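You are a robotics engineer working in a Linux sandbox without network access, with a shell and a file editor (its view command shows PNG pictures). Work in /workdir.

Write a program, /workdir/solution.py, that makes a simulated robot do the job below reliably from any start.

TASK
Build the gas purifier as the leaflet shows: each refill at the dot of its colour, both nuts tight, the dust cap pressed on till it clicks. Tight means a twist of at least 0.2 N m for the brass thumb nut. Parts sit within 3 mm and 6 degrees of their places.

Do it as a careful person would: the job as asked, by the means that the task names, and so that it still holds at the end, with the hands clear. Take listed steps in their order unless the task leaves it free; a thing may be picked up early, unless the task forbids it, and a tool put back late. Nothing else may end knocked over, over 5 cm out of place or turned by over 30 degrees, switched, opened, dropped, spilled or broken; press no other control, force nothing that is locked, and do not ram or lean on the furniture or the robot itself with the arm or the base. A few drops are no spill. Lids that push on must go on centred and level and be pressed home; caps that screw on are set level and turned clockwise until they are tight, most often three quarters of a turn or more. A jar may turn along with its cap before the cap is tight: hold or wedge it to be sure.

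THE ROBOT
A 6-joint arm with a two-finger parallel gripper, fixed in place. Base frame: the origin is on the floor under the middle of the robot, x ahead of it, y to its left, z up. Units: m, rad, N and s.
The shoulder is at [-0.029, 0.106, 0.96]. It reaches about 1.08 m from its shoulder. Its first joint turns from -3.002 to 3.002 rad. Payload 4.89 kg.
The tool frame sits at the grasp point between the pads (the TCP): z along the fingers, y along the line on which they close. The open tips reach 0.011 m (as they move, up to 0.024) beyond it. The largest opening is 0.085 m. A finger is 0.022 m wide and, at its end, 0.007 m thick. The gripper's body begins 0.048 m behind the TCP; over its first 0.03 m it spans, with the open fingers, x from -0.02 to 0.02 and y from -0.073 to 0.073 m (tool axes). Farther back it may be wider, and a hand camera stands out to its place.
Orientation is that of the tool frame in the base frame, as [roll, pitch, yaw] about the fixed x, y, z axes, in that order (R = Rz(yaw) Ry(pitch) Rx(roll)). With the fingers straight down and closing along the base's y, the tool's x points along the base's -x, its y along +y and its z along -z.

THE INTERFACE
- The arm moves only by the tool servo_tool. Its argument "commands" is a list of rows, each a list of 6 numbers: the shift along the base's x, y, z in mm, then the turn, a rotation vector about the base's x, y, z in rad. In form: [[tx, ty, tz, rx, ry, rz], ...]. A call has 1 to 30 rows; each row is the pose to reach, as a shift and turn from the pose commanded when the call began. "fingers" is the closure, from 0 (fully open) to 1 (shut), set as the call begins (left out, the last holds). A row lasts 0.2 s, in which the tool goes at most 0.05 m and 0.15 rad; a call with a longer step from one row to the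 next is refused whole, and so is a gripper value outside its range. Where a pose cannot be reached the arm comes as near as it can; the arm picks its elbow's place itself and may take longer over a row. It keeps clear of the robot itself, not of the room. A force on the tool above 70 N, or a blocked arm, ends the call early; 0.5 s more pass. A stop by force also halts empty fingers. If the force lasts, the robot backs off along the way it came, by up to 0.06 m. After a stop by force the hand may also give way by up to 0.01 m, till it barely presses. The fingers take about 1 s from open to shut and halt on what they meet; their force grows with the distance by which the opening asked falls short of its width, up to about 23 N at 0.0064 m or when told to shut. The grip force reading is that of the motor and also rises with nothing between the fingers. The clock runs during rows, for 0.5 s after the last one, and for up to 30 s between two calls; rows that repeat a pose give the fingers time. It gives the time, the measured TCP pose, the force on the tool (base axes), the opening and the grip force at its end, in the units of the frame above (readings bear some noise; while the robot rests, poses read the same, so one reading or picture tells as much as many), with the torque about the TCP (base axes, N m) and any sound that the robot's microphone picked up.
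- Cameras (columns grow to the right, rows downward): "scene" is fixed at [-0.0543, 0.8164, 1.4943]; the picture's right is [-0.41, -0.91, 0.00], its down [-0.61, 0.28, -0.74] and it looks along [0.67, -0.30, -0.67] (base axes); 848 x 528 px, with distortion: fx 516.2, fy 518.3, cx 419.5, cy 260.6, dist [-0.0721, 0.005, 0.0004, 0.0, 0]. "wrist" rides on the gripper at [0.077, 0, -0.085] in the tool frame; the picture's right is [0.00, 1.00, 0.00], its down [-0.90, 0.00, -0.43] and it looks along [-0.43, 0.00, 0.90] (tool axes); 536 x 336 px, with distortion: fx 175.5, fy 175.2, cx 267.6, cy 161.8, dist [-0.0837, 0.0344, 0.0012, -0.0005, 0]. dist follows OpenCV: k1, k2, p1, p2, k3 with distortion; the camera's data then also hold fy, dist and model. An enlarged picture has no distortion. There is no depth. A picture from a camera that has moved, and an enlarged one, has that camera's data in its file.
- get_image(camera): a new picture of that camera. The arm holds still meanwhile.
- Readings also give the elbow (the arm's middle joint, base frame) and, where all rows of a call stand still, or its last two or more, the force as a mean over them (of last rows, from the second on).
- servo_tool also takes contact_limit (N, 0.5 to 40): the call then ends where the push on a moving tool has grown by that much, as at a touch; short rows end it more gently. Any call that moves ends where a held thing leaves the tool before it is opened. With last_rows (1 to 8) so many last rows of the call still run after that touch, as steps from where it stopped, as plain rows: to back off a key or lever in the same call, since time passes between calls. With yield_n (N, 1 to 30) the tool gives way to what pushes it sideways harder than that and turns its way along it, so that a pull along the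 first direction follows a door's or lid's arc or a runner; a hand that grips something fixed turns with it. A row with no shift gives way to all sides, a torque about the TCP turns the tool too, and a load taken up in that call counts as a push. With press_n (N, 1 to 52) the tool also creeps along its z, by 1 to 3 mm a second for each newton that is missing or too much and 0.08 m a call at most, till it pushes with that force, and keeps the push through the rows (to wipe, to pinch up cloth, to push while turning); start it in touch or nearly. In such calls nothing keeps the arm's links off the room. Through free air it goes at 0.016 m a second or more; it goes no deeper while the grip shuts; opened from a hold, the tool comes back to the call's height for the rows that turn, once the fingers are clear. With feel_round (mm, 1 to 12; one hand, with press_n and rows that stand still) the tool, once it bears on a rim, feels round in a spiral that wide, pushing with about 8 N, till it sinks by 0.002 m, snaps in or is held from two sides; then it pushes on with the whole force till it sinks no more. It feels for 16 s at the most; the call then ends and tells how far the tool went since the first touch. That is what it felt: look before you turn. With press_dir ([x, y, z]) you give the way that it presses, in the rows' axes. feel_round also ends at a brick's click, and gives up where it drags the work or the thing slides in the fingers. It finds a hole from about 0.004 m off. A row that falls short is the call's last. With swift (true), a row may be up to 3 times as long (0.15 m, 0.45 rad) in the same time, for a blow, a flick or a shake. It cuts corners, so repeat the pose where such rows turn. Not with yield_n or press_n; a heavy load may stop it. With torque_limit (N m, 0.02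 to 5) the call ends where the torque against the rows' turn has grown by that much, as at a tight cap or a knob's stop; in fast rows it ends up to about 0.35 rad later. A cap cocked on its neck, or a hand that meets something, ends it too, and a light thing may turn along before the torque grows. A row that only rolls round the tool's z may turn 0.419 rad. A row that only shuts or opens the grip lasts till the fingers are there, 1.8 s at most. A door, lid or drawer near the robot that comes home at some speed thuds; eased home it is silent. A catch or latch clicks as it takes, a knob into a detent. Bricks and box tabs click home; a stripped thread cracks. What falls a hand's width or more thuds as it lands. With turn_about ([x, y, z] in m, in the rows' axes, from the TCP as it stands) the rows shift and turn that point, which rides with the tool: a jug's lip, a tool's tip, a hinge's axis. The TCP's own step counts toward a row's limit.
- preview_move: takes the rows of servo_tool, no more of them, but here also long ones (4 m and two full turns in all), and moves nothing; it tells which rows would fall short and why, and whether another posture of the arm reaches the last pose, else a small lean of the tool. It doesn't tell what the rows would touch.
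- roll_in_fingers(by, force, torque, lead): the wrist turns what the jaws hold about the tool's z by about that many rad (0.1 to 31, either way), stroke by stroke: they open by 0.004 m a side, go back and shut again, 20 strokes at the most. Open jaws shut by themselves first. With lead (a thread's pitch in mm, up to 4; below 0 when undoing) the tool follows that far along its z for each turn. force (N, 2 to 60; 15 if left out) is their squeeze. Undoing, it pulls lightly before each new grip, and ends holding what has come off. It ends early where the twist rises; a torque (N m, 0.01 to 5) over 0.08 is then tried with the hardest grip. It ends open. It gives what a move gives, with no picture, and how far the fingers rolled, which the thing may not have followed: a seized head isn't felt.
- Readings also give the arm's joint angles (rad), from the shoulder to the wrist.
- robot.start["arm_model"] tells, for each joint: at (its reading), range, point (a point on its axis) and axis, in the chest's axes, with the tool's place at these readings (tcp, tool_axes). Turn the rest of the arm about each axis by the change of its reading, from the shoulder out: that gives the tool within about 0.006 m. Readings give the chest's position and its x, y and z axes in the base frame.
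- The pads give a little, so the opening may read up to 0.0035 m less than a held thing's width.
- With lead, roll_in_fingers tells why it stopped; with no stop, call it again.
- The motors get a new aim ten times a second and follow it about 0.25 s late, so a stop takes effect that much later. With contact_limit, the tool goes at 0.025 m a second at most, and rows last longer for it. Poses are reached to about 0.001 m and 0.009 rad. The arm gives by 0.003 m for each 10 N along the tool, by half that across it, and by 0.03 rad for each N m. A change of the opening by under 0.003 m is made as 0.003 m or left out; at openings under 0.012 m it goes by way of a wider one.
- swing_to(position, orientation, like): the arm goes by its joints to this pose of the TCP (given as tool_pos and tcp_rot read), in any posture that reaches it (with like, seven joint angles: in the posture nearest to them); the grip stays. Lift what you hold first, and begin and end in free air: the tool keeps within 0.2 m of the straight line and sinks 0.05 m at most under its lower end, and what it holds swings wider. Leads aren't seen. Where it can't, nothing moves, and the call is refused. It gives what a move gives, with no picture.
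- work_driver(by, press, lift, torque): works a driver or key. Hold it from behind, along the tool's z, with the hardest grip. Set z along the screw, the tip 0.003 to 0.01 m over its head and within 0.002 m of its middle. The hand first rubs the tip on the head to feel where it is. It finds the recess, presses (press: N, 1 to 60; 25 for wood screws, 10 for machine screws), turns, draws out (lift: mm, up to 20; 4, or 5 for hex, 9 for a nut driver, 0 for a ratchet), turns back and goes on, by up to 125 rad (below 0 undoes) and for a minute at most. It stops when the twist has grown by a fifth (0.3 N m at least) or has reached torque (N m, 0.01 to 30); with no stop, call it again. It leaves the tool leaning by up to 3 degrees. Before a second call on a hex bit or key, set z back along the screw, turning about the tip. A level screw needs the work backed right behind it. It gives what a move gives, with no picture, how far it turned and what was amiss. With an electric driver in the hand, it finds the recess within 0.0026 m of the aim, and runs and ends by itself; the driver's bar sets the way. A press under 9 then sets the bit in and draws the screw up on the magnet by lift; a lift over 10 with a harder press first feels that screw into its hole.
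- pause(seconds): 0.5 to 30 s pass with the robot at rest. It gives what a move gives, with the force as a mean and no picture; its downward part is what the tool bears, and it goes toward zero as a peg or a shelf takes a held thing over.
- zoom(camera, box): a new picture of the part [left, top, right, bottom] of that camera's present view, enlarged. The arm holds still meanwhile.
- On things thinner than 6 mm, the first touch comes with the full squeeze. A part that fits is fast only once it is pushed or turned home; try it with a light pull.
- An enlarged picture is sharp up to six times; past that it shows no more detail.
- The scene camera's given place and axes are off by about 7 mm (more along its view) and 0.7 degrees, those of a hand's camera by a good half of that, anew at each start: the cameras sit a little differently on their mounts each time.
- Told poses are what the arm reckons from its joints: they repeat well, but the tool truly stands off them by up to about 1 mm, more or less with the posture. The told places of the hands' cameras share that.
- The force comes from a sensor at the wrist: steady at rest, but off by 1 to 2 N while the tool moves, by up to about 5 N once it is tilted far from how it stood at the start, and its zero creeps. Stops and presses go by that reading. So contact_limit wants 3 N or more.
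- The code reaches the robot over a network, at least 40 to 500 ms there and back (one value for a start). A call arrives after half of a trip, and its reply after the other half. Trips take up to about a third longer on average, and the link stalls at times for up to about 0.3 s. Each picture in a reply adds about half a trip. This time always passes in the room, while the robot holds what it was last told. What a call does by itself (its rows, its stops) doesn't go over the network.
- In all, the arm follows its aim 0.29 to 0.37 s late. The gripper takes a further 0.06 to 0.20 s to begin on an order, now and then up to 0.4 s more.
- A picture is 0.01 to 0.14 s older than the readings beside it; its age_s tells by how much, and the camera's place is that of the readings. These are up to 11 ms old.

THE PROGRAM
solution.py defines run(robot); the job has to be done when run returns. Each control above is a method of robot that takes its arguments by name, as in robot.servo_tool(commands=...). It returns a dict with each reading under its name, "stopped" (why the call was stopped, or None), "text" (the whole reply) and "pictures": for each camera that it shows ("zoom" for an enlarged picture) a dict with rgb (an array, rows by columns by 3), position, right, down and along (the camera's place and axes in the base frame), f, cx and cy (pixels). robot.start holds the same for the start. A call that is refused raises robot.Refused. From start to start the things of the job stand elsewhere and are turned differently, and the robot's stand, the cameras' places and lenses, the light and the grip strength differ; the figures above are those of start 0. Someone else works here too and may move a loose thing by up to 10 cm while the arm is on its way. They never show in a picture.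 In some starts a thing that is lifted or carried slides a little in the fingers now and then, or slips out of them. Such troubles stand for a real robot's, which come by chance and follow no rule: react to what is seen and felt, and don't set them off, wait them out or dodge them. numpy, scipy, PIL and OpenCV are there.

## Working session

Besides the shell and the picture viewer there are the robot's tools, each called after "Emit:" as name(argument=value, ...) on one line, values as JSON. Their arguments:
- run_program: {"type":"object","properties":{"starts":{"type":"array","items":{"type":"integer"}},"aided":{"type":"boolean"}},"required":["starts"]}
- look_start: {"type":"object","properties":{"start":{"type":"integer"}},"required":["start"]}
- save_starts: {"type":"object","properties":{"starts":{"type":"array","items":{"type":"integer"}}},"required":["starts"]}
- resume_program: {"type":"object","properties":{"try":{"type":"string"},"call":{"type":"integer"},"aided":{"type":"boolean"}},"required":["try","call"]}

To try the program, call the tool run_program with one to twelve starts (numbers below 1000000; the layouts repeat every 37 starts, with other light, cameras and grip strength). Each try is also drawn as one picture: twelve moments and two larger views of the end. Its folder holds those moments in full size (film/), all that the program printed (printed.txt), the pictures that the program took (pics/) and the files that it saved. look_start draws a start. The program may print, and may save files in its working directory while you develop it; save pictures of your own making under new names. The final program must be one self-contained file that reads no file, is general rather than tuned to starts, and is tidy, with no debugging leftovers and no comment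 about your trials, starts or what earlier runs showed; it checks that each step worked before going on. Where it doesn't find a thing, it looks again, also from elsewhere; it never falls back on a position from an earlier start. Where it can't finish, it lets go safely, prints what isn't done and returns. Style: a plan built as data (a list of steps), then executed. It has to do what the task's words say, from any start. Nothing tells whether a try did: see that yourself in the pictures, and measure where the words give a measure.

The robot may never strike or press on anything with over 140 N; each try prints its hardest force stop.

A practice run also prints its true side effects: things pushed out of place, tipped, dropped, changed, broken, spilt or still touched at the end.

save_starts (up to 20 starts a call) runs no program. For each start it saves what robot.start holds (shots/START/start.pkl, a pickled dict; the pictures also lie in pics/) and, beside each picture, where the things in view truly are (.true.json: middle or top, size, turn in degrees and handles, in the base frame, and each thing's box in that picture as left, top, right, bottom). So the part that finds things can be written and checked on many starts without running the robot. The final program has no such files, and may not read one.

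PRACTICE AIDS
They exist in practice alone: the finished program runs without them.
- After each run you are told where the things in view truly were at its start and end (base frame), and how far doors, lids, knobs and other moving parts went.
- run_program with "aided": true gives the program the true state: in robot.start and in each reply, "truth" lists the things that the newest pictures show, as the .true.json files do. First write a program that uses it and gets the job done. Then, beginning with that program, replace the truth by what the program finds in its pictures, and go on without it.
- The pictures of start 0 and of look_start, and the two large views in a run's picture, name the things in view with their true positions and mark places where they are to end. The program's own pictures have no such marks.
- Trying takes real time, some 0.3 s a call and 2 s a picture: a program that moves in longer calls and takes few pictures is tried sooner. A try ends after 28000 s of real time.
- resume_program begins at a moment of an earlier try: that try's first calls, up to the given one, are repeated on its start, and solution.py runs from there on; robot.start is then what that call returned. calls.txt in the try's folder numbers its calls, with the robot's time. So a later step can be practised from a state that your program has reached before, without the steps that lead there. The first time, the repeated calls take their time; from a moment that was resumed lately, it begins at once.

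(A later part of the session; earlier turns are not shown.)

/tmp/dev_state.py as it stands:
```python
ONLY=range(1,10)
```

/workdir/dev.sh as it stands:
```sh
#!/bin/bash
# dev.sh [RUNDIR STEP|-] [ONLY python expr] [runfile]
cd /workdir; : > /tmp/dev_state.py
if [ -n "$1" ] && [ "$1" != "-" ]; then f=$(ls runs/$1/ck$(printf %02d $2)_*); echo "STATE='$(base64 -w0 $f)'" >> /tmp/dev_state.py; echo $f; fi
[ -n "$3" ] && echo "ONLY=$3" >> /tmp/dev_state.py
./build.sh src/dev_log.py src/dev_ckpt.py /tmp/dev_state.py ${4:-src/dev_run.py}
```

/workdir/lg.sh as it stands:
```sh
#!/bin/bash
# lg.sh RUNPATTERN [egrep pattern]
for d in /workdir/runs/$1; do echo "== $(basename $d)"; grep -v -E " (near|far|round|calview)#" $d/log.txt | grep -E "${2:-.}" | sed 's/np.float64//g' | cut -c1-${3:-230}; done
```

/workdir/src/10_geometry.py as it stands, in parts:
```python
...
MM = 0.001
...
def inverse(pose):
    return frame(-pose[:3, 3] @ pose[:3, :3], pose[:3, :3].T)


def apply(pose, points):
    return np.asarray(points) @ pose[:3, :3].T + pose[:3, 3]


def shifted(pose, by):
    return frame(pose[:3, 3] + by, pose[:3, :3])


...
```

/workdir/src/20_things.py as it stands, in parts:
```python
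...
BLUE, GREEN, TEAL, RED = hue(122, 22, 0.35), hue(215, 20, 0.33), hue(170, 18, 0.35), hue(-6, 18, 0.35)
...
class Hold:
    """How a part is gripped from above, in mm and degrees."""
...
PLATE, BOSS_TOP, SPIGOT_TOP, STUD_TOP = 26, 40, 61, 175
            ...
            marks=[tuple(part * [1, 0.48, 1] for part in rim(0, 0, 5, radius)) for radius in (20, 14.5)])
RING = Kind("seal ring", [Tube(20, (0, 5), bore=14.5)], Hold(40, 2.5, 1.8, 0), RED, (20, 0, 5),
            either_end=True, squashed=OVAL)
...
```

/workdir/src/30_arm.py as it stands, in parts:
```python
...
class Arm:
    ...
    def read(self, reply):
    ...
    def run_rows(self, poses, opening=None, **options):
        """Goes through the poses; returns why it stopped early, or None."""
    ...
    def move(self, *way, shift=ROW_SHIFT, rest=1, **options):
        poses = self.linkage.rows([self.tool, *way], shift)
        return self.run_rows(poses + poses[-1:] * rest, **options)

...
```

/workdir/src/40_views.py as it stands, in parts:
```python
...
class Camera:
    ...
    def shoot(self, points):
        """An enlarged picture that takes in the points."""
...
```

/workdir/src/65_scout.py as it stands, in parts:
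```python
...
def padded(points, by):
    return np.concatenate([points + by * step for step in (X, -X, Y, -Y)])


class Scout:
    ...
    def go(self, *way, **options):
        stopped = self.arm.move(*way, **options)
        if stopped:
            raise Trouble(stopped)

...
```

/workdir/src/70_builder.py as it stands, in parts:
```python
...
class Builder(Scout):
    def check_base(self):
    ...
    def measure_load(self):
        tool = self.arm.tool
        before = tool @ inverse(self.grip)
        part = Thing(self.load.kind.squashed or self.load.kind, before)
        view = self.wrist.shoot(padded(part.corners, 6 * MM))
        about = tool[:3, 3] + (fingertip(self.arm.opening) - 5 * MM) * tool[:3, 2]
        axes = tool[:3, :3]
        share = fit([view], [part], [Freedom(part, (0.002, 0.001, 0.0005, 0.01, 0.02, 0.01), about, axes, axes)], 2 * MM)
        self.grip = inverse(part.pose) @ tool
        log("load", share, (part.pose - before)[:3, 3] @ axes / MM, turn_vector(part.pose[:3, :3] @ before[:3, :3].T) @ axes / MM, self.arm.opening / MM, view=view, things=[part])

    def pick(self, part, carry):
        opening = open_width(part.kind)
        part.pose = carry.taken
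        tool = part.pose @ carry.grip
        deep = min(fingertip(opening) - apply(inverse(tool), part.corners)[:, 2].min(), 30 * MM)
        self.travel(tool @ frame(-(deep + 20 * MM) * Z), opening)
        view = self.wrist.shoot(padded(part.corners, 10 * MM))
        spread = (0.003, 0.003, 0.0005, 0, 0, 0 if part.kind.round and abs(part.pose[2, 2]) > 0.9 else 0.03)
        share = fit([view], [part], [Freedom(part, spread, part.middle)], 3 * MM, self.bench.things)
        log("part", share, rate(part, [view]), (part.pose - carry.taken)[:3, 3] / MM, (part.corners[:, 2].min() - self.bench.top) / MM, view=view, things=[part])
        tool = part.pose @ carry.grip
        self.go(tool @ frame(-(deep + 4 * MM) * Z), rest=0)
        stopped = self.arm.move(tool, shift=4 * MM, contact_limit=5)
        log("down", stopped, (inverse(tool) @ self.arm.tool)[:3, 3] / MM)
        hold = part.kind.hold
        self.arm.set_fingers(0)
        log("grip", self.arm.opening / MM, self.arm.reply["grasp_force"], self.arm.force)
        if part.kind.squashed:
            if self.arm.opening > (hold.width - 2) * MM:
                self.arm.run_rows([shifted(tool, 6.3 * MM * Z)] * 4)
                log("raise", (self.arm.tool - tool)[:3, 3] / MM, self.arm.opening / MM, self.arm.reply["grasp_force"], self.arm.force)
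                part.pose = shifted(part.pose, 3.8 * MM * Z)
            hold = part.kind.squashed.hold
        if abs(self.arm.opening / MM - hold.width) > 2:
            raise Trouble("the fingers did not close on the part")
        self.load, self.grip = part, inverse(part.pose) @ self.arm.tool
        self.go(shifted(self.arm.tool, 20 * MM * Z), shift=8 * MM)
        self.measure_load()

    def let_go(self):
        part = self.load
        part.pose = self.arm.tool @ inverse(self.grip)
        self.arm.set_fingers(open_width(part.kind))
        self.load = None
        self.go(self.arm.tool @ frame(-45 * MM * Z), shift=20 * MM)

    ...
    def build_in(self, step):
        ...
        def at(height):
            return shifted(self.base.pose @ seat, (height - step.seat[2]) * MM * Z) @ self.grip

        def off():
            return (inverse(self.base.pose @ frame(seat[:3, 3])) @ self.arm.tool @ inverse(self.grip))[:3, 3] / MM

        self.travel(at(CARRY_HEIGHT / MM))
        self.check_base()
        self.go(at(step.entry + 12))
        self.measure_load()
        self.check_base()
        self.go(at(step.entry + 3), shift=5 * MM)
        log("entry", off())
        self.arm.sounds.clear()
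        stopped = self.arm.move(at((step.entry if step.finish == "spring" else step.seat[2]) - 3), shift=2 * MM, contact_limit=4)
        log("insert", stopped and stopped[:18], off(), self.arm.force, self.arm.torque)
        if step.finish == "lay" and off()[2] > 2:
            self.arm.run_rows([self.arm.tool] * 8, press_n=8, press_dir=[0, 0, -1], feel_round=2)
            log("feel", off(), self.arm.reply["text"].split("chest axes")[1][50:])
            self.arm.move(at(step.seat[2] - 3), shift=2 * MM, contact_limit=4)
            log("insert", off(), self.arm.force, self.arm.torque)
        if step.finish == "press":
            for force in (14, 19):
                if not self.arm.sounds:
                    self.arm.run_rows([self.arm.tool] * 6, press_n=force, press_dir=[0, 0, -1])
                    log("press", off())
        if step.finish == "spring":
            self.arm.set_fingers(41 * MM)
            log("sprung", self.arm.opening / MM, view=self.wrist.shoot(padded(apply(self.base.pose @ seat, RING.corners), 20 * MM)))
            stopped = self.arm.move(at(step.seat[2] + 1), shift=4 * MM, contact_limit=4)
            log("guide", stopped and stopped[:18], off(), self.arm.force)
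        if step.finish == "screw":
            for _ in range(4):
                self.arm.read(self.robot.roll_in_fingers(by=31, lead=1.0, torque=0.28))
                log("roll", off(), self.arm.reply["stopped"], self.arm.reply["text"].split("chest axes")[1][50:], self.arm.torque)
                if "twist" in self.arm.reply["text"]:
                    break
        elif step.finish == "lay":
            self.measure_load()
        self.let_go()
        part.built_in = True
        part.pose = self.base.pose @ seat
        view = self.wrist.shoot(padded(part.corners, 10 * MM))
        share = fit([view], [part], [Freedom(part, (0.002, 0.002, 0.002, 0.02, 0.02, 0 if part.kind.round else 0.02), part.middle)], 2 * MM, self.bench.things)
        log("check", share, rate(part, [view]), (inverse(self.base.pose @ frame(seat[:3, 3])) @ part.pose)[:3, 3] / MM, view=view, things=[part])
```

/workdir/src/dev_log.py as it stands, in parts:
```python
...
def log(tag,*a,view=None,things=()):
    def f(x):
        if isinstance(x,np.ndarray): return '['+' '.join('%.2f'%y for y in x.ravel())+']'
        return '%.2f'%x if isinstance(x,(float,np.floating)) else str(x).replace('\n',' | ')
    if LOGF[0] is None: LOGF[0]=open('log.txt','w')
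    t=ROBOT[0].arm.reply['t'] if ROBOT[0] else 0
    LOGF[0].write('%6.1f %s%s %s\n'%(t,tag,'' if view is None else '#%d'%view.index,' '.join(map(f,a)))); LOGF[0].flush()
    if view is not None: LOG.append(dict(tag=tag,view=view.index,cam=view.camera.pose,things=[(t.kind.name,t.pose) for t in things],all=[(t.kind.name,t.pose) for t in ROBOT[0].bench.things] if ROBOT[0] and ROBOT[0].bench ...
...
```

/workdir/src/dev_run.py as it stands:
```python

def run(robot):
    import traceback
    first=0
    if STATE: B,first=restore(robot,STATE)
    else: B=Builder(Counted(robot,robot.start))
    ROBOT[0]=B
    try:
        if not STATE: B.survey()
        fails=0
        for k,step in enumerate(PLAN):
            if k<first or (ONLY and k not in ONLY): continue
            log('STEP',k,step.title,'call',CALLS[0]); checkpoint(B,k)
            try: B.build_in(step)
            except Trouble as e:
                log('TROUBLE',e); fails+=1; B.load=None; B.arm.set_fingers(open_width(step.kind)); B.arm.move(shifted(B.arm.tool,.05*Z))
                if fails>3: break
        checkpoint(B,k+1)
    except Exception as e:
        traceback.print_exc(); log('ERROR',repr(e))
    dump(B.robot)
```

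View /workdir/v/a.png

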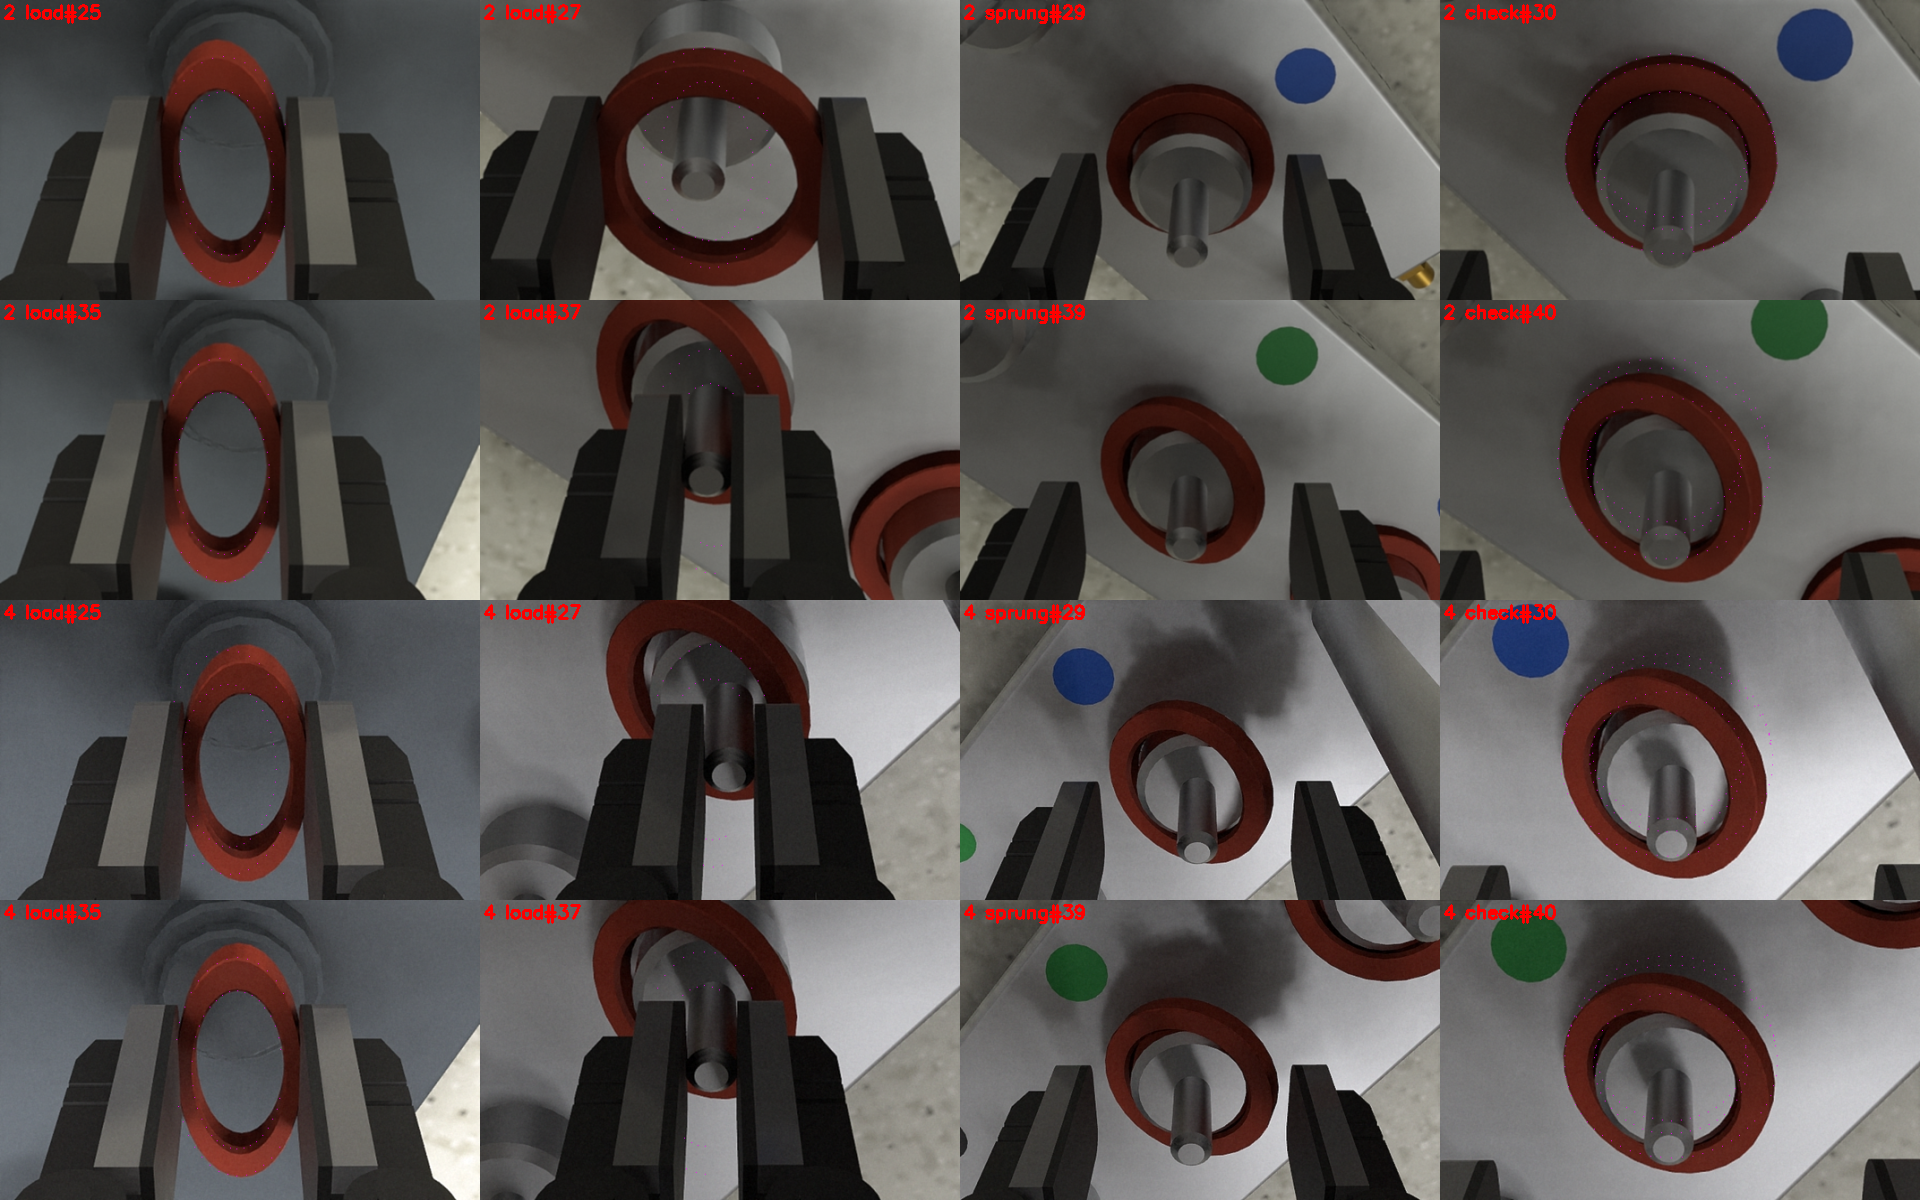

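```bash
cd /workdir && for d in runs/01[3-9]_* runs/02[01]_*; do echo "== $d"; cut -c1-420 $d/printed.txt | head -14; done; ls runs/019_start2
```

```text
== runs/013_start0
[0.3666, 0.642, 0.788] 0.0499
147.2 [0.3666, 0.642, 0.7881] 0.0398 6.0 [0.8, -0.5, 0.4] [0.05, 0.12, 0.02] None
148.4 [0.3666, 0.6422, 0.7902] 0.0382 3.6 [0.5, 0.1, 0.0] [-0.02, 0.09, 0.01] None
150.0 [0.3664, 0.6425, 0.7927] 0.0363 0.9 [0.1, 1.2, 1.5] [-0.01, 0.19, 0.01] stopped in row 2: the held thing left the tool; the commanded pose is now the measured one
151.2 [0.3664, 0.6425, 0.7948] 0.0363 0.1 [0.5, 0.5, 0.0] [-0.1, 0.09, 0.0] None
152.5 [0.3664, 0.6426, 0.7968] 0.0363 0.1 [0.4, 0.7, 0.0] [-0.13, 0.07, 0.0] None
153.7 [0.3663, 0.6424, 0.7989] 0.0363 0.1 [0.5, 0.5, 0.2] [-0.12, 0.1, -0.01] None
154.9 [0.3662, 0.6424, 0.8086] 0.0363 0.0 [0.4, 0.4, -0.1] [-0.09, 0.06, 0.0] None
156.4 [0.3662, 0.6424, 0.8086] 0.032 0.0 [0.5, 0.5, 0.2] [-0.09, 0.07, 0.0] None
157.8 [0.3662, 0.6424, 0.8086] 0.0261 0.1 [0.4, 0.5, 0.0] [-0.09, 0.06, -0.01] None
159.5 [0.3662, 0.6424, 0.8086] 0.0 17.4 [0.5, 0.3, 0.0] [-0.07, 0.08, 0.0] None
160.7 [0.3661, 0.6424, 0.8185] 0.0 17.8 [0.8, 0.8, 0.0] [-0.13, 0.13, 0.01] None
== runs/014_start0
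board, opening 50
149.6 [0.3668, 0.6422, 0.7786] 0.0499 0.0 [1.0, 0.2, 1.1] [-0.01, 0.18, 0.01] stopped in row 17: the force on the tool changed b
150.9 [0.3668, 0.6423, 0.7787] 0.0499 0.0 [1.0, 0.1, 0.7] [-0.02, 0.19, 0.01] 
153.3 [0.3667, 0.6419, 0.7999] 0.0499 0.0 [0.6, 0.5, 0.3] [-0.07, 0.11, -0.01] 
154.8 [0.3668, 0.6419, 0.7999] 0.03 0.1 [0.9, 0.4, 0.3] [-0.07, 0.15, 0.0] 
ring top, opening 30
157.8 [0.3668, 0.6421, 0.7943] 0.03 0.1 [1.0, 0.2, 0.7] [-0.03, 0.14, 0.0] stopped in row 12: the force on the tool changed b
159.1 [0.3668, 0.6421, 0.7943] 0.03 0.1 [0.7, 0.1, 0.4] [-0.04, 0.12, 0.0] 
161.4 [0.3668, 0.6421, 0.8] 0.03 0.0 [1.3, 0.4, 0.4] [-0.06, 0.19, 0.0] 
163.2 [0.3668, 0.6421, 0.8] 0.0 16.9 [1.1, 0.2, 0.5] [-0.04, 0.16, 0.0] 
peg, shut
166.4 [0.3669, 0.6421, 0.7937] 0.0 17.5 [1.0, 0.5, 0.7] [-0.07, 0.15, 0.0] stopped in row 13: the force on the tool changed b
167.7 [0.367, 0.6421, 0.7937] 0.0 18.0 [0.9, 0.4, 0.5] [-0.07, 0.16, 0.01] 
170.1 [0.367, 0.6422, 0.7997] 0.0 17.6 [1.2, 0.6, -0.2] [-0.12, 0.2, -0.02] 
== runs/015_start0
147.8 [0.3666, 0.642, 0.7881] 0.0499 0.0 [1.1, -0.3, 0.5] [0.03, 0.17, 0.01] 
149.1 [0.3666, 0.6421, 0.7881] 0.0398 1.6 [1.0, -0.3, 0.3] [0.02, 0.17, 0.01] 
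150.3 [0.3667, 0.6422, 0.7902] 0.0398 0.0 [1.0, -0.5, 0.5] [0.04, 0.16, 0.01] 
151.6 [0.3666, 0.6422, 0.7925] 0.0398 1.0 [1.1, 0.2, 0.4] [-0.05, 0.17, 0.01] 
152.8 [0.3667, 0.6422, 0.7943] 0.0398 1.0 [1.0, 0.1, 0.1] [-0.03, 0.17, 0.0] 
154.1 [0.3665, 0.6422, 0.8045] 0.0398 0.6 [0.6, 0.5, -0.2] [-0.11, 0.1, 0.0] 
155.3 [0.3664, 0.6417, 0.8943] 0.0398 0.8 [1.3, -0.2, 0.3] [0.0, 0.21, 0.0] 
157.8 [0.3668, 0.6421, 0.8244] 0.0398 0.8 [1.0, 0.3, 0.2] [-0.07, 0.16, 0.01] 
159.5 [0.3667, 0.642, 0.8243] 0.0335 0.0 [0.9, 0.2, 0.3] [-0.06, 0.14, 0.01] 
160.9 [0.3667, 0.642, 0.8243] 0.0273 0.1 [0.8, 0.3, 0.2] [-0.07, 0.14, 0.01] 
162.3 [0.3667, 0.642, 0.8243] 0.0203 0.0 [0.9, 0.4, 0.1] [-0.09, 0.14, 0.01] 
164.0 [0.3667, 0.642, 0.8243] 0.0394 0.1 [1.0, 0.4, 0.1] [-0.08, 0.16, 0.01] 
== runs/016_start0
0.7855 39.2 0.785 39.8/0.6N 39.8/0.2N 39.8/1.0N 39.8/1.2N [0.7, 1.0, 1.1]
0.7855 38.4 0.786 39.8/2.2N 38.6/1.0N 39.4/1.5N 39.4/0.8N [2.7, -0.5, 0.7]
0.7885 38.4 0.7886 38.6/0.1N 39.4/0.1N 39.4/0.0N 38.6/0.0N [0.7, -0.3, 0.4]
0.7855 38.0 0.7856 37.8/0.1N 37.8/0.1N 37.8/0.0N 37.8/0.1N [0.7, -0.1, 0.4]
0.7885 38.0 0.7877 37.8/0.1N 37.8/0.0N 37.8/0.2N 37.8/0.2N [0.7, 0.4, 1.1]
0.7855 37.5 0.7858 37.8/0.9N 37.8/0.1N 37.8/0.1N 37.8/0.2N [0.5, 0.7, 1.2]
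0.7885 37.5 0.7888 37.8/0.1N 37.8/0.0N 37.8/0.1N 37.8/0.1N [1.4, 0.2, 0.8]
0.7855 37 0.7858 37.1/0.9N 36.7/0.1N 36.7/0.0N 36.7/0.1N [0.5, 1.1, 0.8]
0.7885 37 0.7885 36.7/0.2N 36.7/0.1N 36.7/0.0N 36.7/0.0N [1.6, 0.6, 0.0]
0.7835 36 0.7836 39.4/5.6N 36.3/0.1N 36.3/0.0N 36.7/1.1N [-0.5, 0.8, 3.2]
0.7835 34 0.7837 37.8/8.8N 33.9/0.1N 33.9/0.1N 34.3/1.3N [0.2, -0.1, 6.8]
== runs/017_start0
0.7855 38.0 0.7856 39.8/2.6N 38.6/1.2N LEFT 37.8/0.1N 37.8/0.0N [1.1, 0.1, 0.6]
0.7855 37.3 0.7853 39.8/4.3N 37.8/1.5N LEFT 37.1/0.0N 37.1/0.0N [1.0, 0.1, 0.2]
0.7855 36.5 0.7856 39.8/8.5N 35.9/0.8N LEFT 35.1/0.0N 35.1/0.0N [0.8, 0.7, 0.5]
== runs/018_start0
37.5 z781.9 39.8/4.1N | z781.9 39.8/3.7N | z783.8 38.6/2.8N | z786.1 37.1/0.0N LEFT | z789.1 37.4/0.1N | z792.0 37.8/1.0N | z792.2 37.1/0.3N | z806.4 37.1/0.0N
32 z782.5 39.8/22.0N | z782.5 39.8/22.1N | z783.7 39.8/22.2N | z785.1 35.9/9.3N | z790.8 31.6/0.8N | z791.3 31.6/1.3N | z792.0 31.6/1.3N | z806.5 31.6/0.9N
0 z782.5 39.8/22.7N | z782.5 39.8/22.5N | z783.4 39.8/22.6N | z785.4 33.9/21.2N | z788.6 33.9/20.5N | z793.9 19.1/20.3N | z793.8 19.1/21.0N | z804.5 19.1/20.7N
== runs/019_start2
38.6 z783.9 40.1/2.2N | z783.9 40.1/2.0N | z783.9 40.1/2.2N | z797.6 39.1/0.2N | z884.2 39.1/0.0N | z884.1 39.1/0.1N | z797.4 39.1/0.0N
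39.0 z783.9 40.1/0.9N | z783.9 40.1/0.6N | z783.9 40.1/0.5N | z798.3 39.6/0.4N | z883.8 39.6/0.5N | z884.3 39.6/0.0N | z797.5 39.6/0.0N
39.4 z784.6 39.6/0.2N | z784.6 39.6/0.9N | z784.6 39.6/0.5N | z797.8 39.6/0.4N | z884.1 39.6/0.2N | z883.8 39.6/0.8N | z798.2 39.6/0.8N
== runs/020_start2
fast z782.9 39.6/40.5N | z804.0 18.7/40.7N | z812.7 18.7/40.7N | z794.4 18.7/41.1N
fast z783.2 39.6/39.9N | z802.5 18.5/36.8N | z812.9 18.0/35.9N | z798.2 0.0/29.3N LEFT
fast z782.6 39.6/39.9N | z802.5 18.5/39.3N | z812.9 18.5/39.2N | z798.1 18.5/38.8N
light z782.7 39.1/0.0N | z802.0 39.1/0.2N | z802.0 0.0/31.5N | z813.6 0.0/31.3N | z795.1 0.0/30.7N
light z784.9 39.6/1.9N | z800.9 39.1/0.0N | z800.8 0.0/29.5N | z813.2 0.0/28.9N | z798.9 0.0/29.5N
light z783.2 39.6/1.1N | z802.7 39.6/0.8N | z802.7 0.0/29.4N | z812.6 0.0/29.5N | z798.1 0.0/31.0N
fast z782.7 39.1/39.4N | z802.6 1.9/1.3N LEFT | z812.7 0.0/29.3N | z797.8 0.0/29.8N
fast z784.8 36.7/40.6N | z800.1 33.1/41.1N | z813.2 30.0/40.4N | z801.3 9.6/40.7N
fast z784.1 39.6/41.2N | z801.5 39.6/40.5N | z812.9 39.6/40.7N | z818.8 5.3/38.9N
== runs/021_start0
z784.0 49.9/0.0N | z784.0 39.8/0.5N | z812.5 39.8/0.5N | z811.6 39.8/0.1N | z783.4 39.8/0.8N | z783.4 50.3/0.2N | z783.6 50.3/0.0N | z784.1 19.1/23.2N | z784.1 19.1/23.0N | z786.2 19.1/22.7N | z794.4 19.1/22.5N | z785.7 19.1/22.8N | z785.7 50.3/0.2N | z811.2 50.3/0.0N
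z781.8 50.3/0.0N | z781.8 39.4/0.1N | z797.1 39.8/0.1N | z797.6 0.0/18.0N | z795.8 0.0/18.2N | z795.8 50.3/0.1N | z812.0 50.3/0.0N
z781.7 50.3/0.2N | z781.7 39.8/0.1N | z797.8 39.8/0.1N | z797.8 0.0/18.5N | z795.4 0.0/18.5N | z795.4 50.3/0.0N | z811.7 50.3/0.0N
calls.txt
film
film.png
pics
printed.txt
solution.py
```

```bash
cd /workdir && ./lg.sh '024_start[124]' 'STEP|TROUBLE|grip |down|heard|insert|feel|check|entry|load|carry|base' 130 | awk '/STEP [4-9]/{skip=0} /^==/{print; skip=1} !skip' | head -150
```

```text
== 024_start1
 159.1 STEP 4 frit at the blue dot call 99
 165.2 carry 1.23 5.00 -140.00
 174.7 down None [-0.35 0.36 0.19]
 176.1 grip 24.90 21.90 [-0.60 -0.30 0.50]
 177.6 load#44 0.71 [-0.10 -0.06 -0.03] [0.10 -3.96 0.01] 24.90
 182.8 base#45 1.00 [1.00 1.00 1.00] [-0.18 1.00 0.13] -0.08
 184.5 load#46 0.71 [-0.09 0.43 -0.16] [0.05 -1.26 0.01] 24.90
 184.5 base#47 1.00 [1.00 1.00 0.00] [-0.16 -0.42 0.13] 0.63
 186.3 entry [-0.18 0.64 24.33]
 190.0 insert stopped in row 15: [0.16 -0.63 -0.67] [-0.60 -0.10 1.50] [0.04 -0.11 0.05]
 190.0 load#48 0.65 [0.39 -0.08 -0.04] [-0.26 -4.12 -0.03] 24.90
 193.0 check#49 0.86 0.76 [-1.32 -1.04 2.49]
 193.0 STEP 5 frit at the green dot call 123
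 200.1 carry 0.76 0.00 -100.00
 207.8 down None [0.66 0.22 0.65]
 209.2 grip 23.60 21.60 [-1.10 -0.50 0.20]
 210.8 load#54 0.71 [0.39 -0.01 -0.06] [-0.45 -0.37 0.00] 23.60
 215.0 base#55 1.00 [1.00 1.00 1.00] [0.27 0.56 -0.09] -0.60
 216.8 load#56 0.61 [-0.24 0.62 -0.01] [1.34 -1.35 -0.02] 23.60
 216.8 base#57 1.00 [1.00 1.00 1.00] [0.22 -1.07 -0.14] -0.44
 218.6 entry [0.11 -0.06 23.69]
 221.9 insert stopped in row 13: [0.54 -0.66 2.99] [-0.10 -0.80 0.10] [0.12 -0.08 0.01]
 239.5 feel [1.09 -0.08 -0.91] 1, -0.0003, 1.0]]
 240.8 insert [1.03 -0.04 -1.01] [-0.10 -0.80 0.60] [0.09 -0.10 0.01]
 240.8 load#58 0.67 [-0.50 0.61 -0.05] [-0.49 -1.59 -0.04] 23.60
 244.0 check#59 0.79 0.76 [0.17 -0.09 1.02]
 244.0 STEP 6 frit at the black dot call 149
 251.7 carry 1.95 -5.00 -140.00
 258.4 down None [-0.24 -0.42 0.05]
 259.8 grip 24.90 22.50 [-1.50 0.50 -0.20]
 261.4 load#64 0.70 [0.06 -0.46 0.07] [-0.06 2.95 -0.01] 24.90
 265.1 base#65 1.00 [1.00 1.00 1.00] [-0.06 0.86 -0.20] -0.14
 266.9 load#66 0.69 [0.35 0.58 -0.21] [0.15 -9.90 0.01] 24.30
 266.9 base#67 1.00 [1.00 1.00 1.00] [-0.74 -0.73 -0.14] 0.65
 268.6 entry [0.40 0.58 23.71]
 270.3 insert stopped in row 6:  [-0.01 0.02 18.51] [-0.80 0.30 -0.30] [-0.04 -0.10 0.03]
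 288.9 feel [0.53 -0.17 -0.69] 3, -0.0002, 1.0]]
 290.3 insert [0.50 -0.29 -0.79] [-1.50 0.00 11.30] [0.09 -0.06 -0.02]
 290.3 load#68 0.61 [-0.20 0.24 0.01] [0.50 0.37 -0.02] 23.60
 294.3 check#69 0.77 0.74 [-0.47 -0.39 1.33]
 294.3 STEP 7 blue refill at its dot call 175
 301.4 carry 0.88 0.00 -150.00
 308.7 down None [0.29 -0.05 0.39]
 310.0 grip 23.90 22.00 [-0.90 0.00 0.30]
 311.6 load#74 0.69 [0.34 -0.02 -0.07] [-6.85 3.76 0.05] 23.90
 315.2 base#75 1.00 [1.00 1.00 1.00] [0.58 1.18 0.15] -0.11
 317.0 load#76 0.88 [-0.56 0.88 0.30] [-11.81 -11.23 0.03] 23.90
 317.0 base#77 1.00 [1.00 1.00 1.00] [-0.34 -0.87 0.25] 0.34
 318.8 entry [0.34 0.23 14.46]
 321.6 insert None [-0.07 0.09 -1.64] [-1.00 0.00 2.80] [-0.04 -0.08 0.05]
 321.6 load#78 0.92 [-0.46 0.32 0.11] [-0.55 0.45 -0.01] 23.90
 324.6 check#79 0.93 0.92 [0.07 0.59 -1.44]
 324.6 STEP 8 green refill at its dot call 199
 330.9 carry 0.61 -5.00 -100.00
 337.9 down None [0.51 0.03 0.29]
 339.3 grip 23.60 21.80 [-0.60 -0.30 0.00]
 340.9 load#84 0.66 [0.05 -0.49 0.10] [-5.39 0.86 0.47] 23.60
 345.4 base#85 1.00 [1.00 1.00 1.00] [0.69 0.72 -0.19] 0.23
 347.2 load#86 0.82 [-0.51 1.43 0.38] [-1.28 -17.86 0.14] 23.60
 347.2 base#87 1.00 [1.00 1.00 1.00] [0.03 -0.69 -0.04] -0.80
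 349.0 entry [-0.13 -0.24 14.46]
 351.7 insert stopped in row 10: [0.48 -0.22 0.35] [0.00 -0.50 0.80] [0.03 -0.04 0.03]
 351.7 load#88 0.82 [-0.42 0.32 0.32] [3.63 -2.16 -0.21] 23.60
 354.6 check#89 0.92 1.00 [0.21 1.03 -1.89]
 354.6 STEP 9 black refill at its dot call 223
 362.1 carry 0.91 0.00 -150.00
 370.5 down None [-0.17 0.42 -0.36]
 371.9 grip 23.60 22.20 [-0.60 0.50 0.50]
 373.4 load#94 0.70 [-0.38 -0.07 -0.11] [-4.12 2.42 -0.00] 23.60
 376.9 base#95 1.00 [1.00 1.00 1.00] [-0.36 0.47 -0.19] -0.37
 378.7 load#96 0.90 [1.02 1.33 -0.15] [-9.15 10.46 0.02] 23.60
 378.7 base#97 1.00 [1.00 1.00 1.00] [-0.57 -0.21 -0.16] 0.80
 380.5 entry [-0.38 0.01 15.09]
 383.5 insert None [0.57 0.14 -2.61] [-0.50 0.10 -0.30] [-0.02 -0.07 0.03]
 383.5 load#98 0.87 [-0.30 0.09 0.01] [-0.21 -3.75 0.01] 23.60
 386.4 check#99 0.94 0.92 [0.50 0.04 -2.07]
== 024_start2
 168.6 STEP 4 frit at the blue dot call 113
 174.4 carry 1.85 5.00 -150.00
 183.7 down None [-0.44 0.28 0.20]
 185.3 grip 24.70 40.30 [0.80 -0.50 0.00]
 186.8 load#50 0.68 [0.08 -0.24 0.00] [0.10 -1.94 0.00] 24.70
 192.7 base#51 1.00 [1.00 1.00 1.00] [-0.82 -0.48 -0.09] 1.11
 194.6 load#52 0.53 [-0.72 -0.09 -0.02] [-0.28 -1.58 -0.04] 24.70
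 194.6 base#53 1.00 [1.00 1.00 0.00] [-0.02 -0.10 0.03] -0.25
 196.5 entry [-0.08 0.48 24.28]
 200.2 insert None [-0.65 0.10 -1.72] [1.70 2.00 2.50] [0.18 0.09 -0.01]
 200.2 load#54 0.70 [-0.74 -0.66 -0.06] [1.98 -7.60 0.20] 24.70
 203.3 check#55 0.73 0.80 [-0.38 -0.79 1.08]
 203.3 STEP 5 frit at the green dot call 137
 211.1 carry 0.35 0.00 -90.00
 218.6 down None [-0.19 0.46 0.00]
 219.9 grip 23.50 41.00 [1.80 -0.40 1.50]
 221.5 load#60 0.63 [-0.29 0.01 0.08] [-0.74 6.02 -0.00] 23.50
 225.2 base#61 1.00 [1.00 1.00 1.00] [0.28 0.27 -0.27] 0.33
 227.0 load#62 0.71 [-0.45 -0.78 -0.07] [0.18 -9.09 0.02] 23.50
 227.0 base#63 1.00 [1.00 1.00 1.00] [0.37 0.09 0.07] -0.80
 228.8 entry [-0.13 -0.27 24.09]
 232.5 insert stopped in row 15: [-0.10 0.27 0.49] [0.40 -0.20 1.00] [0.09 0.07 0.00]
 232.5 load#64 0.63 [0.36 0.01 0.00] [0.18 -3.03 0.01] 23.50
 235.6 check#65 0.70 0.69 [0.16 -0.83 1.06]
 235.6 STEP 6 frit at the black dot call 161
 242.3 carry 1.13 5.00 -40.00
 249.3 down None [-0.03 0.18 0.08]
 250.6 grip 24.70 40.80 [0.50 -0.70 0.30]
 252.2 load#70 0.72 [-0.18 -0.42 0.01] [0.04 0.66 -0.01] 24.70
 255.5 base#71 1.00 [1.00 1.00 1.00] [-0.42 0.52 0.33] 0.93
 257.5 load#72 0.70 [0.01 0.25 0.01] [-0.15 -0.49 -0.01] 24.70
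 257.5 base#73 1.00 [0.00 1.00 1.00] [0.49 0.08 0.04] -1.37
 259.4 entry [0.15 -0.63 23.66]
 263.2 insert None [-0.19 0.07 -2.14] [0.80 -0.40 2.40] [0.06 0.11 0.00]
 263.2 load#74 0.72 [0.03 -0.09 -0.07] [0.09 0.92 0.01] 24.70
 266.4 check#75 0.82 0.80 [1.20 -1.10 2.54]
 266.4 STEP 7 blue refill at its dot call 185
 272.6 carry 0.82 -5.00 -40.00
 280.1 down None [-0.24 -0.42 0.53]
 281.4 grip 23.50 40.90 [0.50 -0.30 1.20]
 283.0 load#80 0.68 [-0.44 -0.62 -0.18] [-3.85 -1.07 0.26] 23.50
 285.9 base#81 1.00 [1.00 1.00 1.00] [-0.62 -0.80 -0.20] 0.54
 287.7 load#82 0.92 [-0.83 0.64 0.25] [-10.78 -6.46 0.84] 23.50
 287.7 base#83 1.00 [1.00 1.00 1.00] [0.52 0.21 -0.23] 0.20
 289.6 entry [-0.61 -0.54 15.05]
 292.5 insert stopped in row 11: [-0.56 0.45 -0.95] [0.50 -0.30 1.10] [0.05 0.05 -0.02]
 292.5 load#84 0.91 [0.11 -0.07 0.24] [-0.11 -0.06 0.01] 23.50
 295.7 check#85 0.91 0.95 [-0.36 0.67 -2.06]
 295.7 STEP 8 green refill at its dot call 209
 302.3 carry 1.66 -15.00 -90.00
 309.4 down None [0.74 0.22 0.86]
 310.8 grip 23.50 41.00 [0.40 0.20 2.40]
 312.4 load#90 0.76 [-1.05 -1.20 0.01] [-4.23 -6.20 0.88] 23.50
 316.1 base#91 1.00 [1.00 1.00 1.00] [-0.80 0.20 -0.19] 0.35
 317.9 load#92 0.87 [-0.10 0.16 -0.01] [-9.62 0.91 2.44] 23.50
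 317.9 base#93 1.00 [1.00 1.00 1.00] [0.59 -0.24 0.18] -0.47
 320.0 entry [0.89 0.17 14.98]
 322.0 insert stopped in row 7:  [0.58 1.30 7.01] [1.70 -0.10 1.80] [0.05 0.16 0.01]
 339.9 feel [-0.24 1.75 -1.63] 2, -0.0001, 1.0]]
 341.3 insert [0.26 1.96 -1.67] [1.40 2.70 10.30] [0.23 0.10 -0.04]
 341.3 load#94 0.80 [0.19 0.21 -0.06] [-3.40 0.45 0.90] 23.50
 344.9 check#95 0.93 0.95 [0.27 1.75 -1.95]
 344.9 STEP 9 black refill at its dot call 235
 351.3 carry 1.86 -10.00 -140.00
 360.1 down None [0.03 -0.14 0.56]
 361.6 grip 24.00 40.80 [1.10 -0.40 1.90]
 363.2 load#100 0.52 [-0.07 -0.73 -0.16] [-4.91 6.71 0.76] 24.00
 367.1 base#101 1.00 [1.00 1.00 1.00] [-0.34 0.44 -0.08] 1.28
 368.9 load#102 0.72 [-1.70 -0.36 0.00] [-1.38 -7.91 0.21] 24.00
 368.9 base#103 1.00 [1.00 1.00 1.00] [-0.18 -0.17 0.10] -0.22
 370.7 entry [0.29 -0.43 16.09]
 372.7 insert stopped in row 7:  [0.86 0.19 7.41] [0.90 -0.40 0.70] [0.00 0.09 -0.04]
```

```bash
cd /workdir
python3 - <<'EOF'
s=open('src/70_builder.py').read()
s=s.replace("self.arm.run_rows([shifted(tool, 6.3 * MM * Z)] * 4)","self.arm.run_rows([shifted(tool, 35 * MM * Z)] * 3)")
s=s.replace("part.pose = shifted(part.pose, 3.8 * MM * Z)","part.pose = shifted(part.pose, (self.arm.tool - tool)[:3, 3])")
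s=s.replace('''        self.go(at(step.entry + 12))
        self.measure_load()
''','''        if step.finish == "spring":
            self.go(at(SPIGOT_TOP + 6))
            self.measure_load()
            self.check_base()
            self.go(at(SPIGOT_TOP + 2))
            for h in (0, -2, -4, -6, -10):
                stopped = self.arm.move(at(SPIGOT_TOP + h), shift=2 * MM)
                log("over", h, stopped and stopped[:30], self.arm.opening / MM, self.arm.reply["grasp_force"], view=self.wrist.shoot(padded(apply(at(SPIGOT_TOP + h) @ inverse(self.grip), RING.corners), 10 * MM)))
            stopped = self.arm.move(at(PLATE + 6), shift=2 * MM, contact_limit=4)
            log("insert", stopped and stopped[:18], off(), self.arm.opening / MM, self.arm.force, self.arm.torque, view=self.wrist.shoot(padded(apply(self.base.pose @ seat, RING.corners), 20 * MM)))
            self.let_go()
            part.built_in = True
            part.pose = self.base.pose @ seat
            log("check", view=self.wrist.shoot(padded(part.corners, 10 * MM)), things=[part])
            return
        self.go(at(step.entry + 12))
        self.measure_load()
''')
s=s.replace("(0.002, 0.001, 0.0005, 0.01, 0.02, 0.01), about","(0.002, 0.001, 0.002 if self.load.kind.squashed else 0.0005, 0.01, 0.02, 0.01), about")
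open('src/70_builder.py','w').write(s)
s=open('src/20_things.py').read()
s=s.replace('Hold(40, 2.5, 1.8, 0), RED','Hold(40, 2.5, 8, 0), RED')
open('src/20_things.py','w').write(s)
EOF
./dev.sh - - 'range(1,4)'
```

```text
(no output)
```

Emit:
run_program(starts=[0,1,2,4], aided=true)

```text
start 0: the program ran to its end; ended at 112 s after 66 calls; force stops 0; side effects: none; picture: runs/025_start0/film.png
truly, at the start (base frame, m): purifier base middle [0.662, 0.518, 0.838], turned 160.0 degrees; red seal ring middle [0.316, 0.699, 0.768], turned -48.0 degrees; bronze frit middle [0.368, 0.745, 0.768], turned -48.0 degrees; blue moisture refill middle [0.569, 0.732, 0.794], turned -38.0 degrees; clear sleeve middle [0.893, 0.386, 0.809], turned 33.0 degrees; sleeve head middle [0.779, 0.374, 0.772], turned 81.0 degrees; red seal ring middle [0.366, 0.643, 0.768], turned -48.0 degrees; bronze frit middle [0.418, 0.689, 0.768], turned -48.0 degrees; green oxygen refill middle [0.494, 0.809, 0.794], turned -31.0 degrees; clear sleeve middle [0.989, 0.42, 0.801], turned 163.0 degrees; sleeve head middle [0.859, 0.308, 0.772], turned -45.0 degrees; red seal ring middle [0.416, 0.587, 0.768], turned -48.0 degrees; bronze frit middle [0.468, 0.634, 0.768], turned -48.0 degrees; black hydrocarbon refill middle [0.517, 0.755, 0.794], turned 144.0 degrees; clear sleeve middle [0.929, 0.48, 0.801], turned -27.0 degrees; sleeve head middle [0.912, 0.255, 0.772], turned -45.0 degrees
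truly, at the end (base frame, m): purifier base middle [0.662, 0.518, 0.838], turned 160.0 degrees; red seal ring middle [0.316, 0.699, 0.768], turned -48.0 degrees; bronze frit middle [0.368, 0.745, 0.768], turned -48.0 degrees; blue moisture refill middle [0.569, 0.732, 0.794], turned -38.0 degrees; clear sleeve middle [0.893, 0.386, 0.809], turned 33.0 degrees; sleeve head middle [0.779, 0.374, 0.772], turned 81.0 degrees; red seal ring middle [0.366, 0.643, 0.768], turned -48.0 degrees; bronze frit middle [0.418, 0.689, 0.768], turned -48.0 degrees; green oxygen refill middle [0.494, 0.809, 0.794], turned -31.0 degrees; clear sleeve middle [0.989, 0.42, 0.801], turned 163.0 degrees; sleeve head middle [0.859, 0.308, 0.772], turned -45.0 degrees; red seal ring middle [0.416, 0.587, 0.768], turned -48.0 degrees; bronze frit middle [0.468, 0.634, 0.768], turned -48.0 degrees; black hydrocarbon refill middle [0.517, 0.755, 0.794], turned 144.0 degrees; clear sleeve middle [0.929, 0.48, 0.801], turned -27.0 degrees; sleeve head middle [0.912, 0.255, 0.772], turned -45.0 degrees

start 1: the program ran to its end; ended at 113 s after 66 calls; force stops 0; side effects: none; picture: runs/025_start1/film.png
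truly, at the start (base frame, m): purifier base middle [0.61, 0.444, 0.838], turned 62.0 degrees; red seal ring middle [0.29, 0.66, 0.768], turned -46.0 degrees; bronze frit middle [0.34, 0.709, 0.768], turned -46.0 degrees; blue moisture refill middle [0.527, 0.649, 0.794], turned 17.0 degrees; clear sleeve middle [0.781, 0.565, 0.801], turned -138.0 degrees; sleeve head middle [0.771, 0.325, 0.772], turned -45.0 degrees; red seal ring middle [0.342, 0.606, 0.768], turned -46.0 degrees; bronze frit middle [0.393, 0.655, 0.768], turned -46.0 degrees; green oxygen refill middle [0.463, 0.77, 0.794], turned 170.0 degrees; clear sleeve middle [0.964, 0.375, 0.801], turned -93.0 degrees; sleeve head middle [0.824, 0.272, 0.772], turned -45.0 degrees; red seal ring middle [0.395, 0.552, 0.768], turned -46.0 degrees; bronze frit middle [0.445, 0.601, 0.768], turned -46.0 degrees; black hydrocarbon refill middle [0.48, 0.711, 0.794], turned -70.0 degrees; clear sleeve middle [0.919, 0.302, 0.809], turned 71.0 degrees; sleeve head middle [0.877, 0.219, 0.772], turned -45.0 degrees
truly, at the end (base frame, m): purifier base middle [0.61, 0.444, 0.838], turned 62.0 degrees; red seal ring middle [0.29, 0.66, 0.768], turned -46.0 degrees; bronze frit middle [0.34, 0.709, 0.768], turned -46.0 degrees; blue moisture refill middle [0.527, 0.649, 0.794], turned 17.0 degrees; clear sleeve middle [0.781, 0.565, 0.801], turned -138.0 degrees; sleeve head middle [0.771, 0.325, 0.772], turned -45.0 degrees; red seal ring middle [0.342, 0.606, 0.768], turned -46.0 degrees; bronze frit middle [0.393, 0.655, 0.768], turned -46.0 degrees; green oxygen refill middle [0.463, 0.77, 0.794], turned 170.0 degrees; clear sleeve middle [0.964, 0.375, 0.801], turned -93.0 degrees; sleeve head middle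 [0.824, 0.272, 0.772], turned -45.0 degrees; red seal ring middle [0.395, 0.552, 0.768], turned -46.0 degrees; bronze frit middle [0.445, 0.601, 0.768], turned -46.0 degrees; black hydrocarbon refill middle [0.48, 0.711, 0.794], turned -70.0 degrees; clear sleeve middle [0.919, 0.302, 0.809], turned 71.0 degrees; teal clamp bar middle [0.739, 0.187, 0.772], turned -45.0 degrees

start 2: the program ran to its end; ended at 116 s after 66 calls; force stops 0; side effects: none; picture: runs/025_start2/film.png
truly, at the start (base frame, m): purifier base middle [0.656, 0.51, 0.838], turned -65.0 degrees; red seal ring middle [0.331, 0.699, 0.768], turned -45.0 degrees; bronze frit middle [0.38, 0.749, 0.768], turned -45.0 degrees; blue moisture refill middle [0.55, 0.706, 0.794], turned -45.0 degrees; clear sleeve middle [0.98, 0.431, 0.801], turned -121.0 degrees; sleeve head middle [0.802, 0.398, 0.772], turned -118.0 degrees; red seal ring middle [0.384, 0.646, 0.768], turned -45.0 degrees; bronze frit middle [0.433, 0.695, 0.768], turned -45.0 degrees; green oxygen refill middle [0.468, 0.822, 0.794], turned -36.0 degrees; clear sleeve middle [0.806, 0.541, 0.801], turned 76.0 degrees; sleeve head middle [0.859, 0.308, 0.772], turned -45.0 degrees; red seal ring middle [0.437, 0.593, 0.768], turned -45.0 degrees; bronze frit middle [0.486, 0.642, 0.768], turned -45.0 degrees; black hydrocarbon refill middle [0.509, 0.778, 0.794], turned 168.0 degrees; clear sleeve middle [0.936, 0.32, 0.809], turned -101.0 degrees; sleeve head middle [0.912, 0.255, 0.772], turned -45.0 degrees
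truly, at the end (base frame, m): purifier base middle [0.656, 0.51, 0.838], turned -65.0 degrees; red seal ring middle [0.331, 0.699, 0.768], turned -45.0 degrees; bronze frit middle [0.38, 0.749, 0.768], turned -45.0 degrees; blue moisture refill middle [0.55, 0.706, 0.794], turned -45.0 degrees; clear sleeve middle [0.98, 0.431, 0.801], turned -121.0 degrees; sleeve head middle [0.802, 0.398, 0.772], turned -118.0 degrees; red seal ring middle [0.384, 0.646, 0.768], turned -45.0 degrees; bronze frit middle [0.433, 0.695, 0.768], turned -45.0 degrees; green oxygen refill middle [0.468, 0.822, 0.794], turned -36.0 degrees; clear sleeve middle [0.806, 0.541, 0.801], turned 76.0 degrees; sleeve head middle [0.859, 0.308, 0.772], turned -45.0 degrees; red seal ring middle [0.437, 0.593, 0.768], turned -45.0 degrees; bronze frit middle [0.486, 0.642, 0.768], turned -45.0 degrees; black hydrocarbon refill middle [0.509, 0.778, 0.794], turned 168.0 degrees; clear sleeve middle [0.936, 0.32, 0.809], turned -101.0 degrees; sleeve head middle [0.912, 0.255, 0.772], turned -45.0 degrees

start 4: the program ran to its end; ended at 123 s after 66 calls; force stops 0; side effects: none; picture: runs/025_start4/film.png
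truly, at the start (base frame, m): purifier base middle [0.52, 0.537, 0.838], turned 68.0 degrees; red seal ring middle [0.214, 0.728, 0.768], turned -47.0 degrees; bronze frit middle [0.265, 0.776, 0.768], turned -47.0 degrees; blue moisture refill middle [0.472, 0.739, 0.794], turned 176.0 degrees; clear sleeve middle [0.735, 0.592, 0.801], turned 8.0 degrees; sleeve head middle [0.7, 0.396, 0.772], turned -45.0 degrees; red seal ring middle [0.266, 0.673, 0.768], turned -47.0 degrees; bronze frit middle [0.316, 0.722, 0.768], turned -47.0 degrees; green oxygen refill middle [0.29, 0.946, 0.786], turned 86.0 degrees; clear sleeve middle [0.902, 0.39, 0.801], turned 156.0 degrees; sleeve head middle [0.753, 0.343, 0.772], turned -45.0 degrees; red seal ring middle [0.317, 0.619, 0.768], turned -47.0 degrees; bronze frit middle [0.368, 0.667, 0.768], turned -47.0 degrees; black hydrocarbon refill middle [0.426, 0.813, 0.794], turned 161.0 degrees; clear sleeve middle [0.749, 0.481, 0.809], turned 126.0 degrees; sleeve head middle [0.806, 0.29, 0.772], turned -45.0 degrees
truly, at the end (base frame, m): purifier base middle [0.52, 0.537, 0.838], turned 68.0 degrees; red seal ring middle [0.214, 0.728, 0.768], turned -47.0 degrees; bronze frit middle [0.265, 0.776, 0.768], turned -47.0 degrees; blue moisture refill middle [0.472, 0.739, 0.794], turned 176.0 degrees; clear sleeve middle [0.735, 0.592, 0.801], turned 8.0 degrees; sleeve head middle [0.7, 0.396, 0.772], turned -45.0 degrees; red seal ring middle [0.266, 0.673, 0.768], turned -47.0 degrees; bronze frit middle [0.316, 0.722, 0.768], turned -47.0 degrees; green oxygen refill middle [0.29, 0.946, 0.786], turned 86.0 degrees; clear sleeve middle [0.902, 0.39, 0.801], turned 156.0 degrees; sleeve head middle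 [0.753, 0.343, 0.772], turned -45.0 degrees; red seal ring middle [0.317, 0.619, 0.768], turned -47.0 degrees; bronze frit middle [0.368, 0.667, 0.768], turned -47.0 degrees; black hydrocarbon refill middle [0.426, 0.813, 0.794], turned 161.0 degrees; clear sleeve middle [0.749, 0.481, 0.809], turned 126.0 degrees; sleeve head middle [0.806, 0.29, 0.772], turned -45.0 degrees
```

```bash
cd /workdir && ./lg.sh '025_*' 'TROUBLE|ERROR|raise|grip |down|heard|over|insert|load' 130
```

```text
== 025_start0
  85.9 TROUBLE no grip
  97.8 TROUBLE no grip
 107.8 TROUBLE no grip
== 025_start1
  87.2 TROUBLE no grip
  98.9 TROUBLE no grip
 108.9 TROUBLE no grip
== 025_start2
  89.1 TROUBLE no grip
 100.9 TROUBLE no grip
 111.1 TROUBLE no grip
== 025_start4
  93.7 TROUBLE no grip
 106.9 TROUBLE no grip
 117.8 TROUBLE no grip
```

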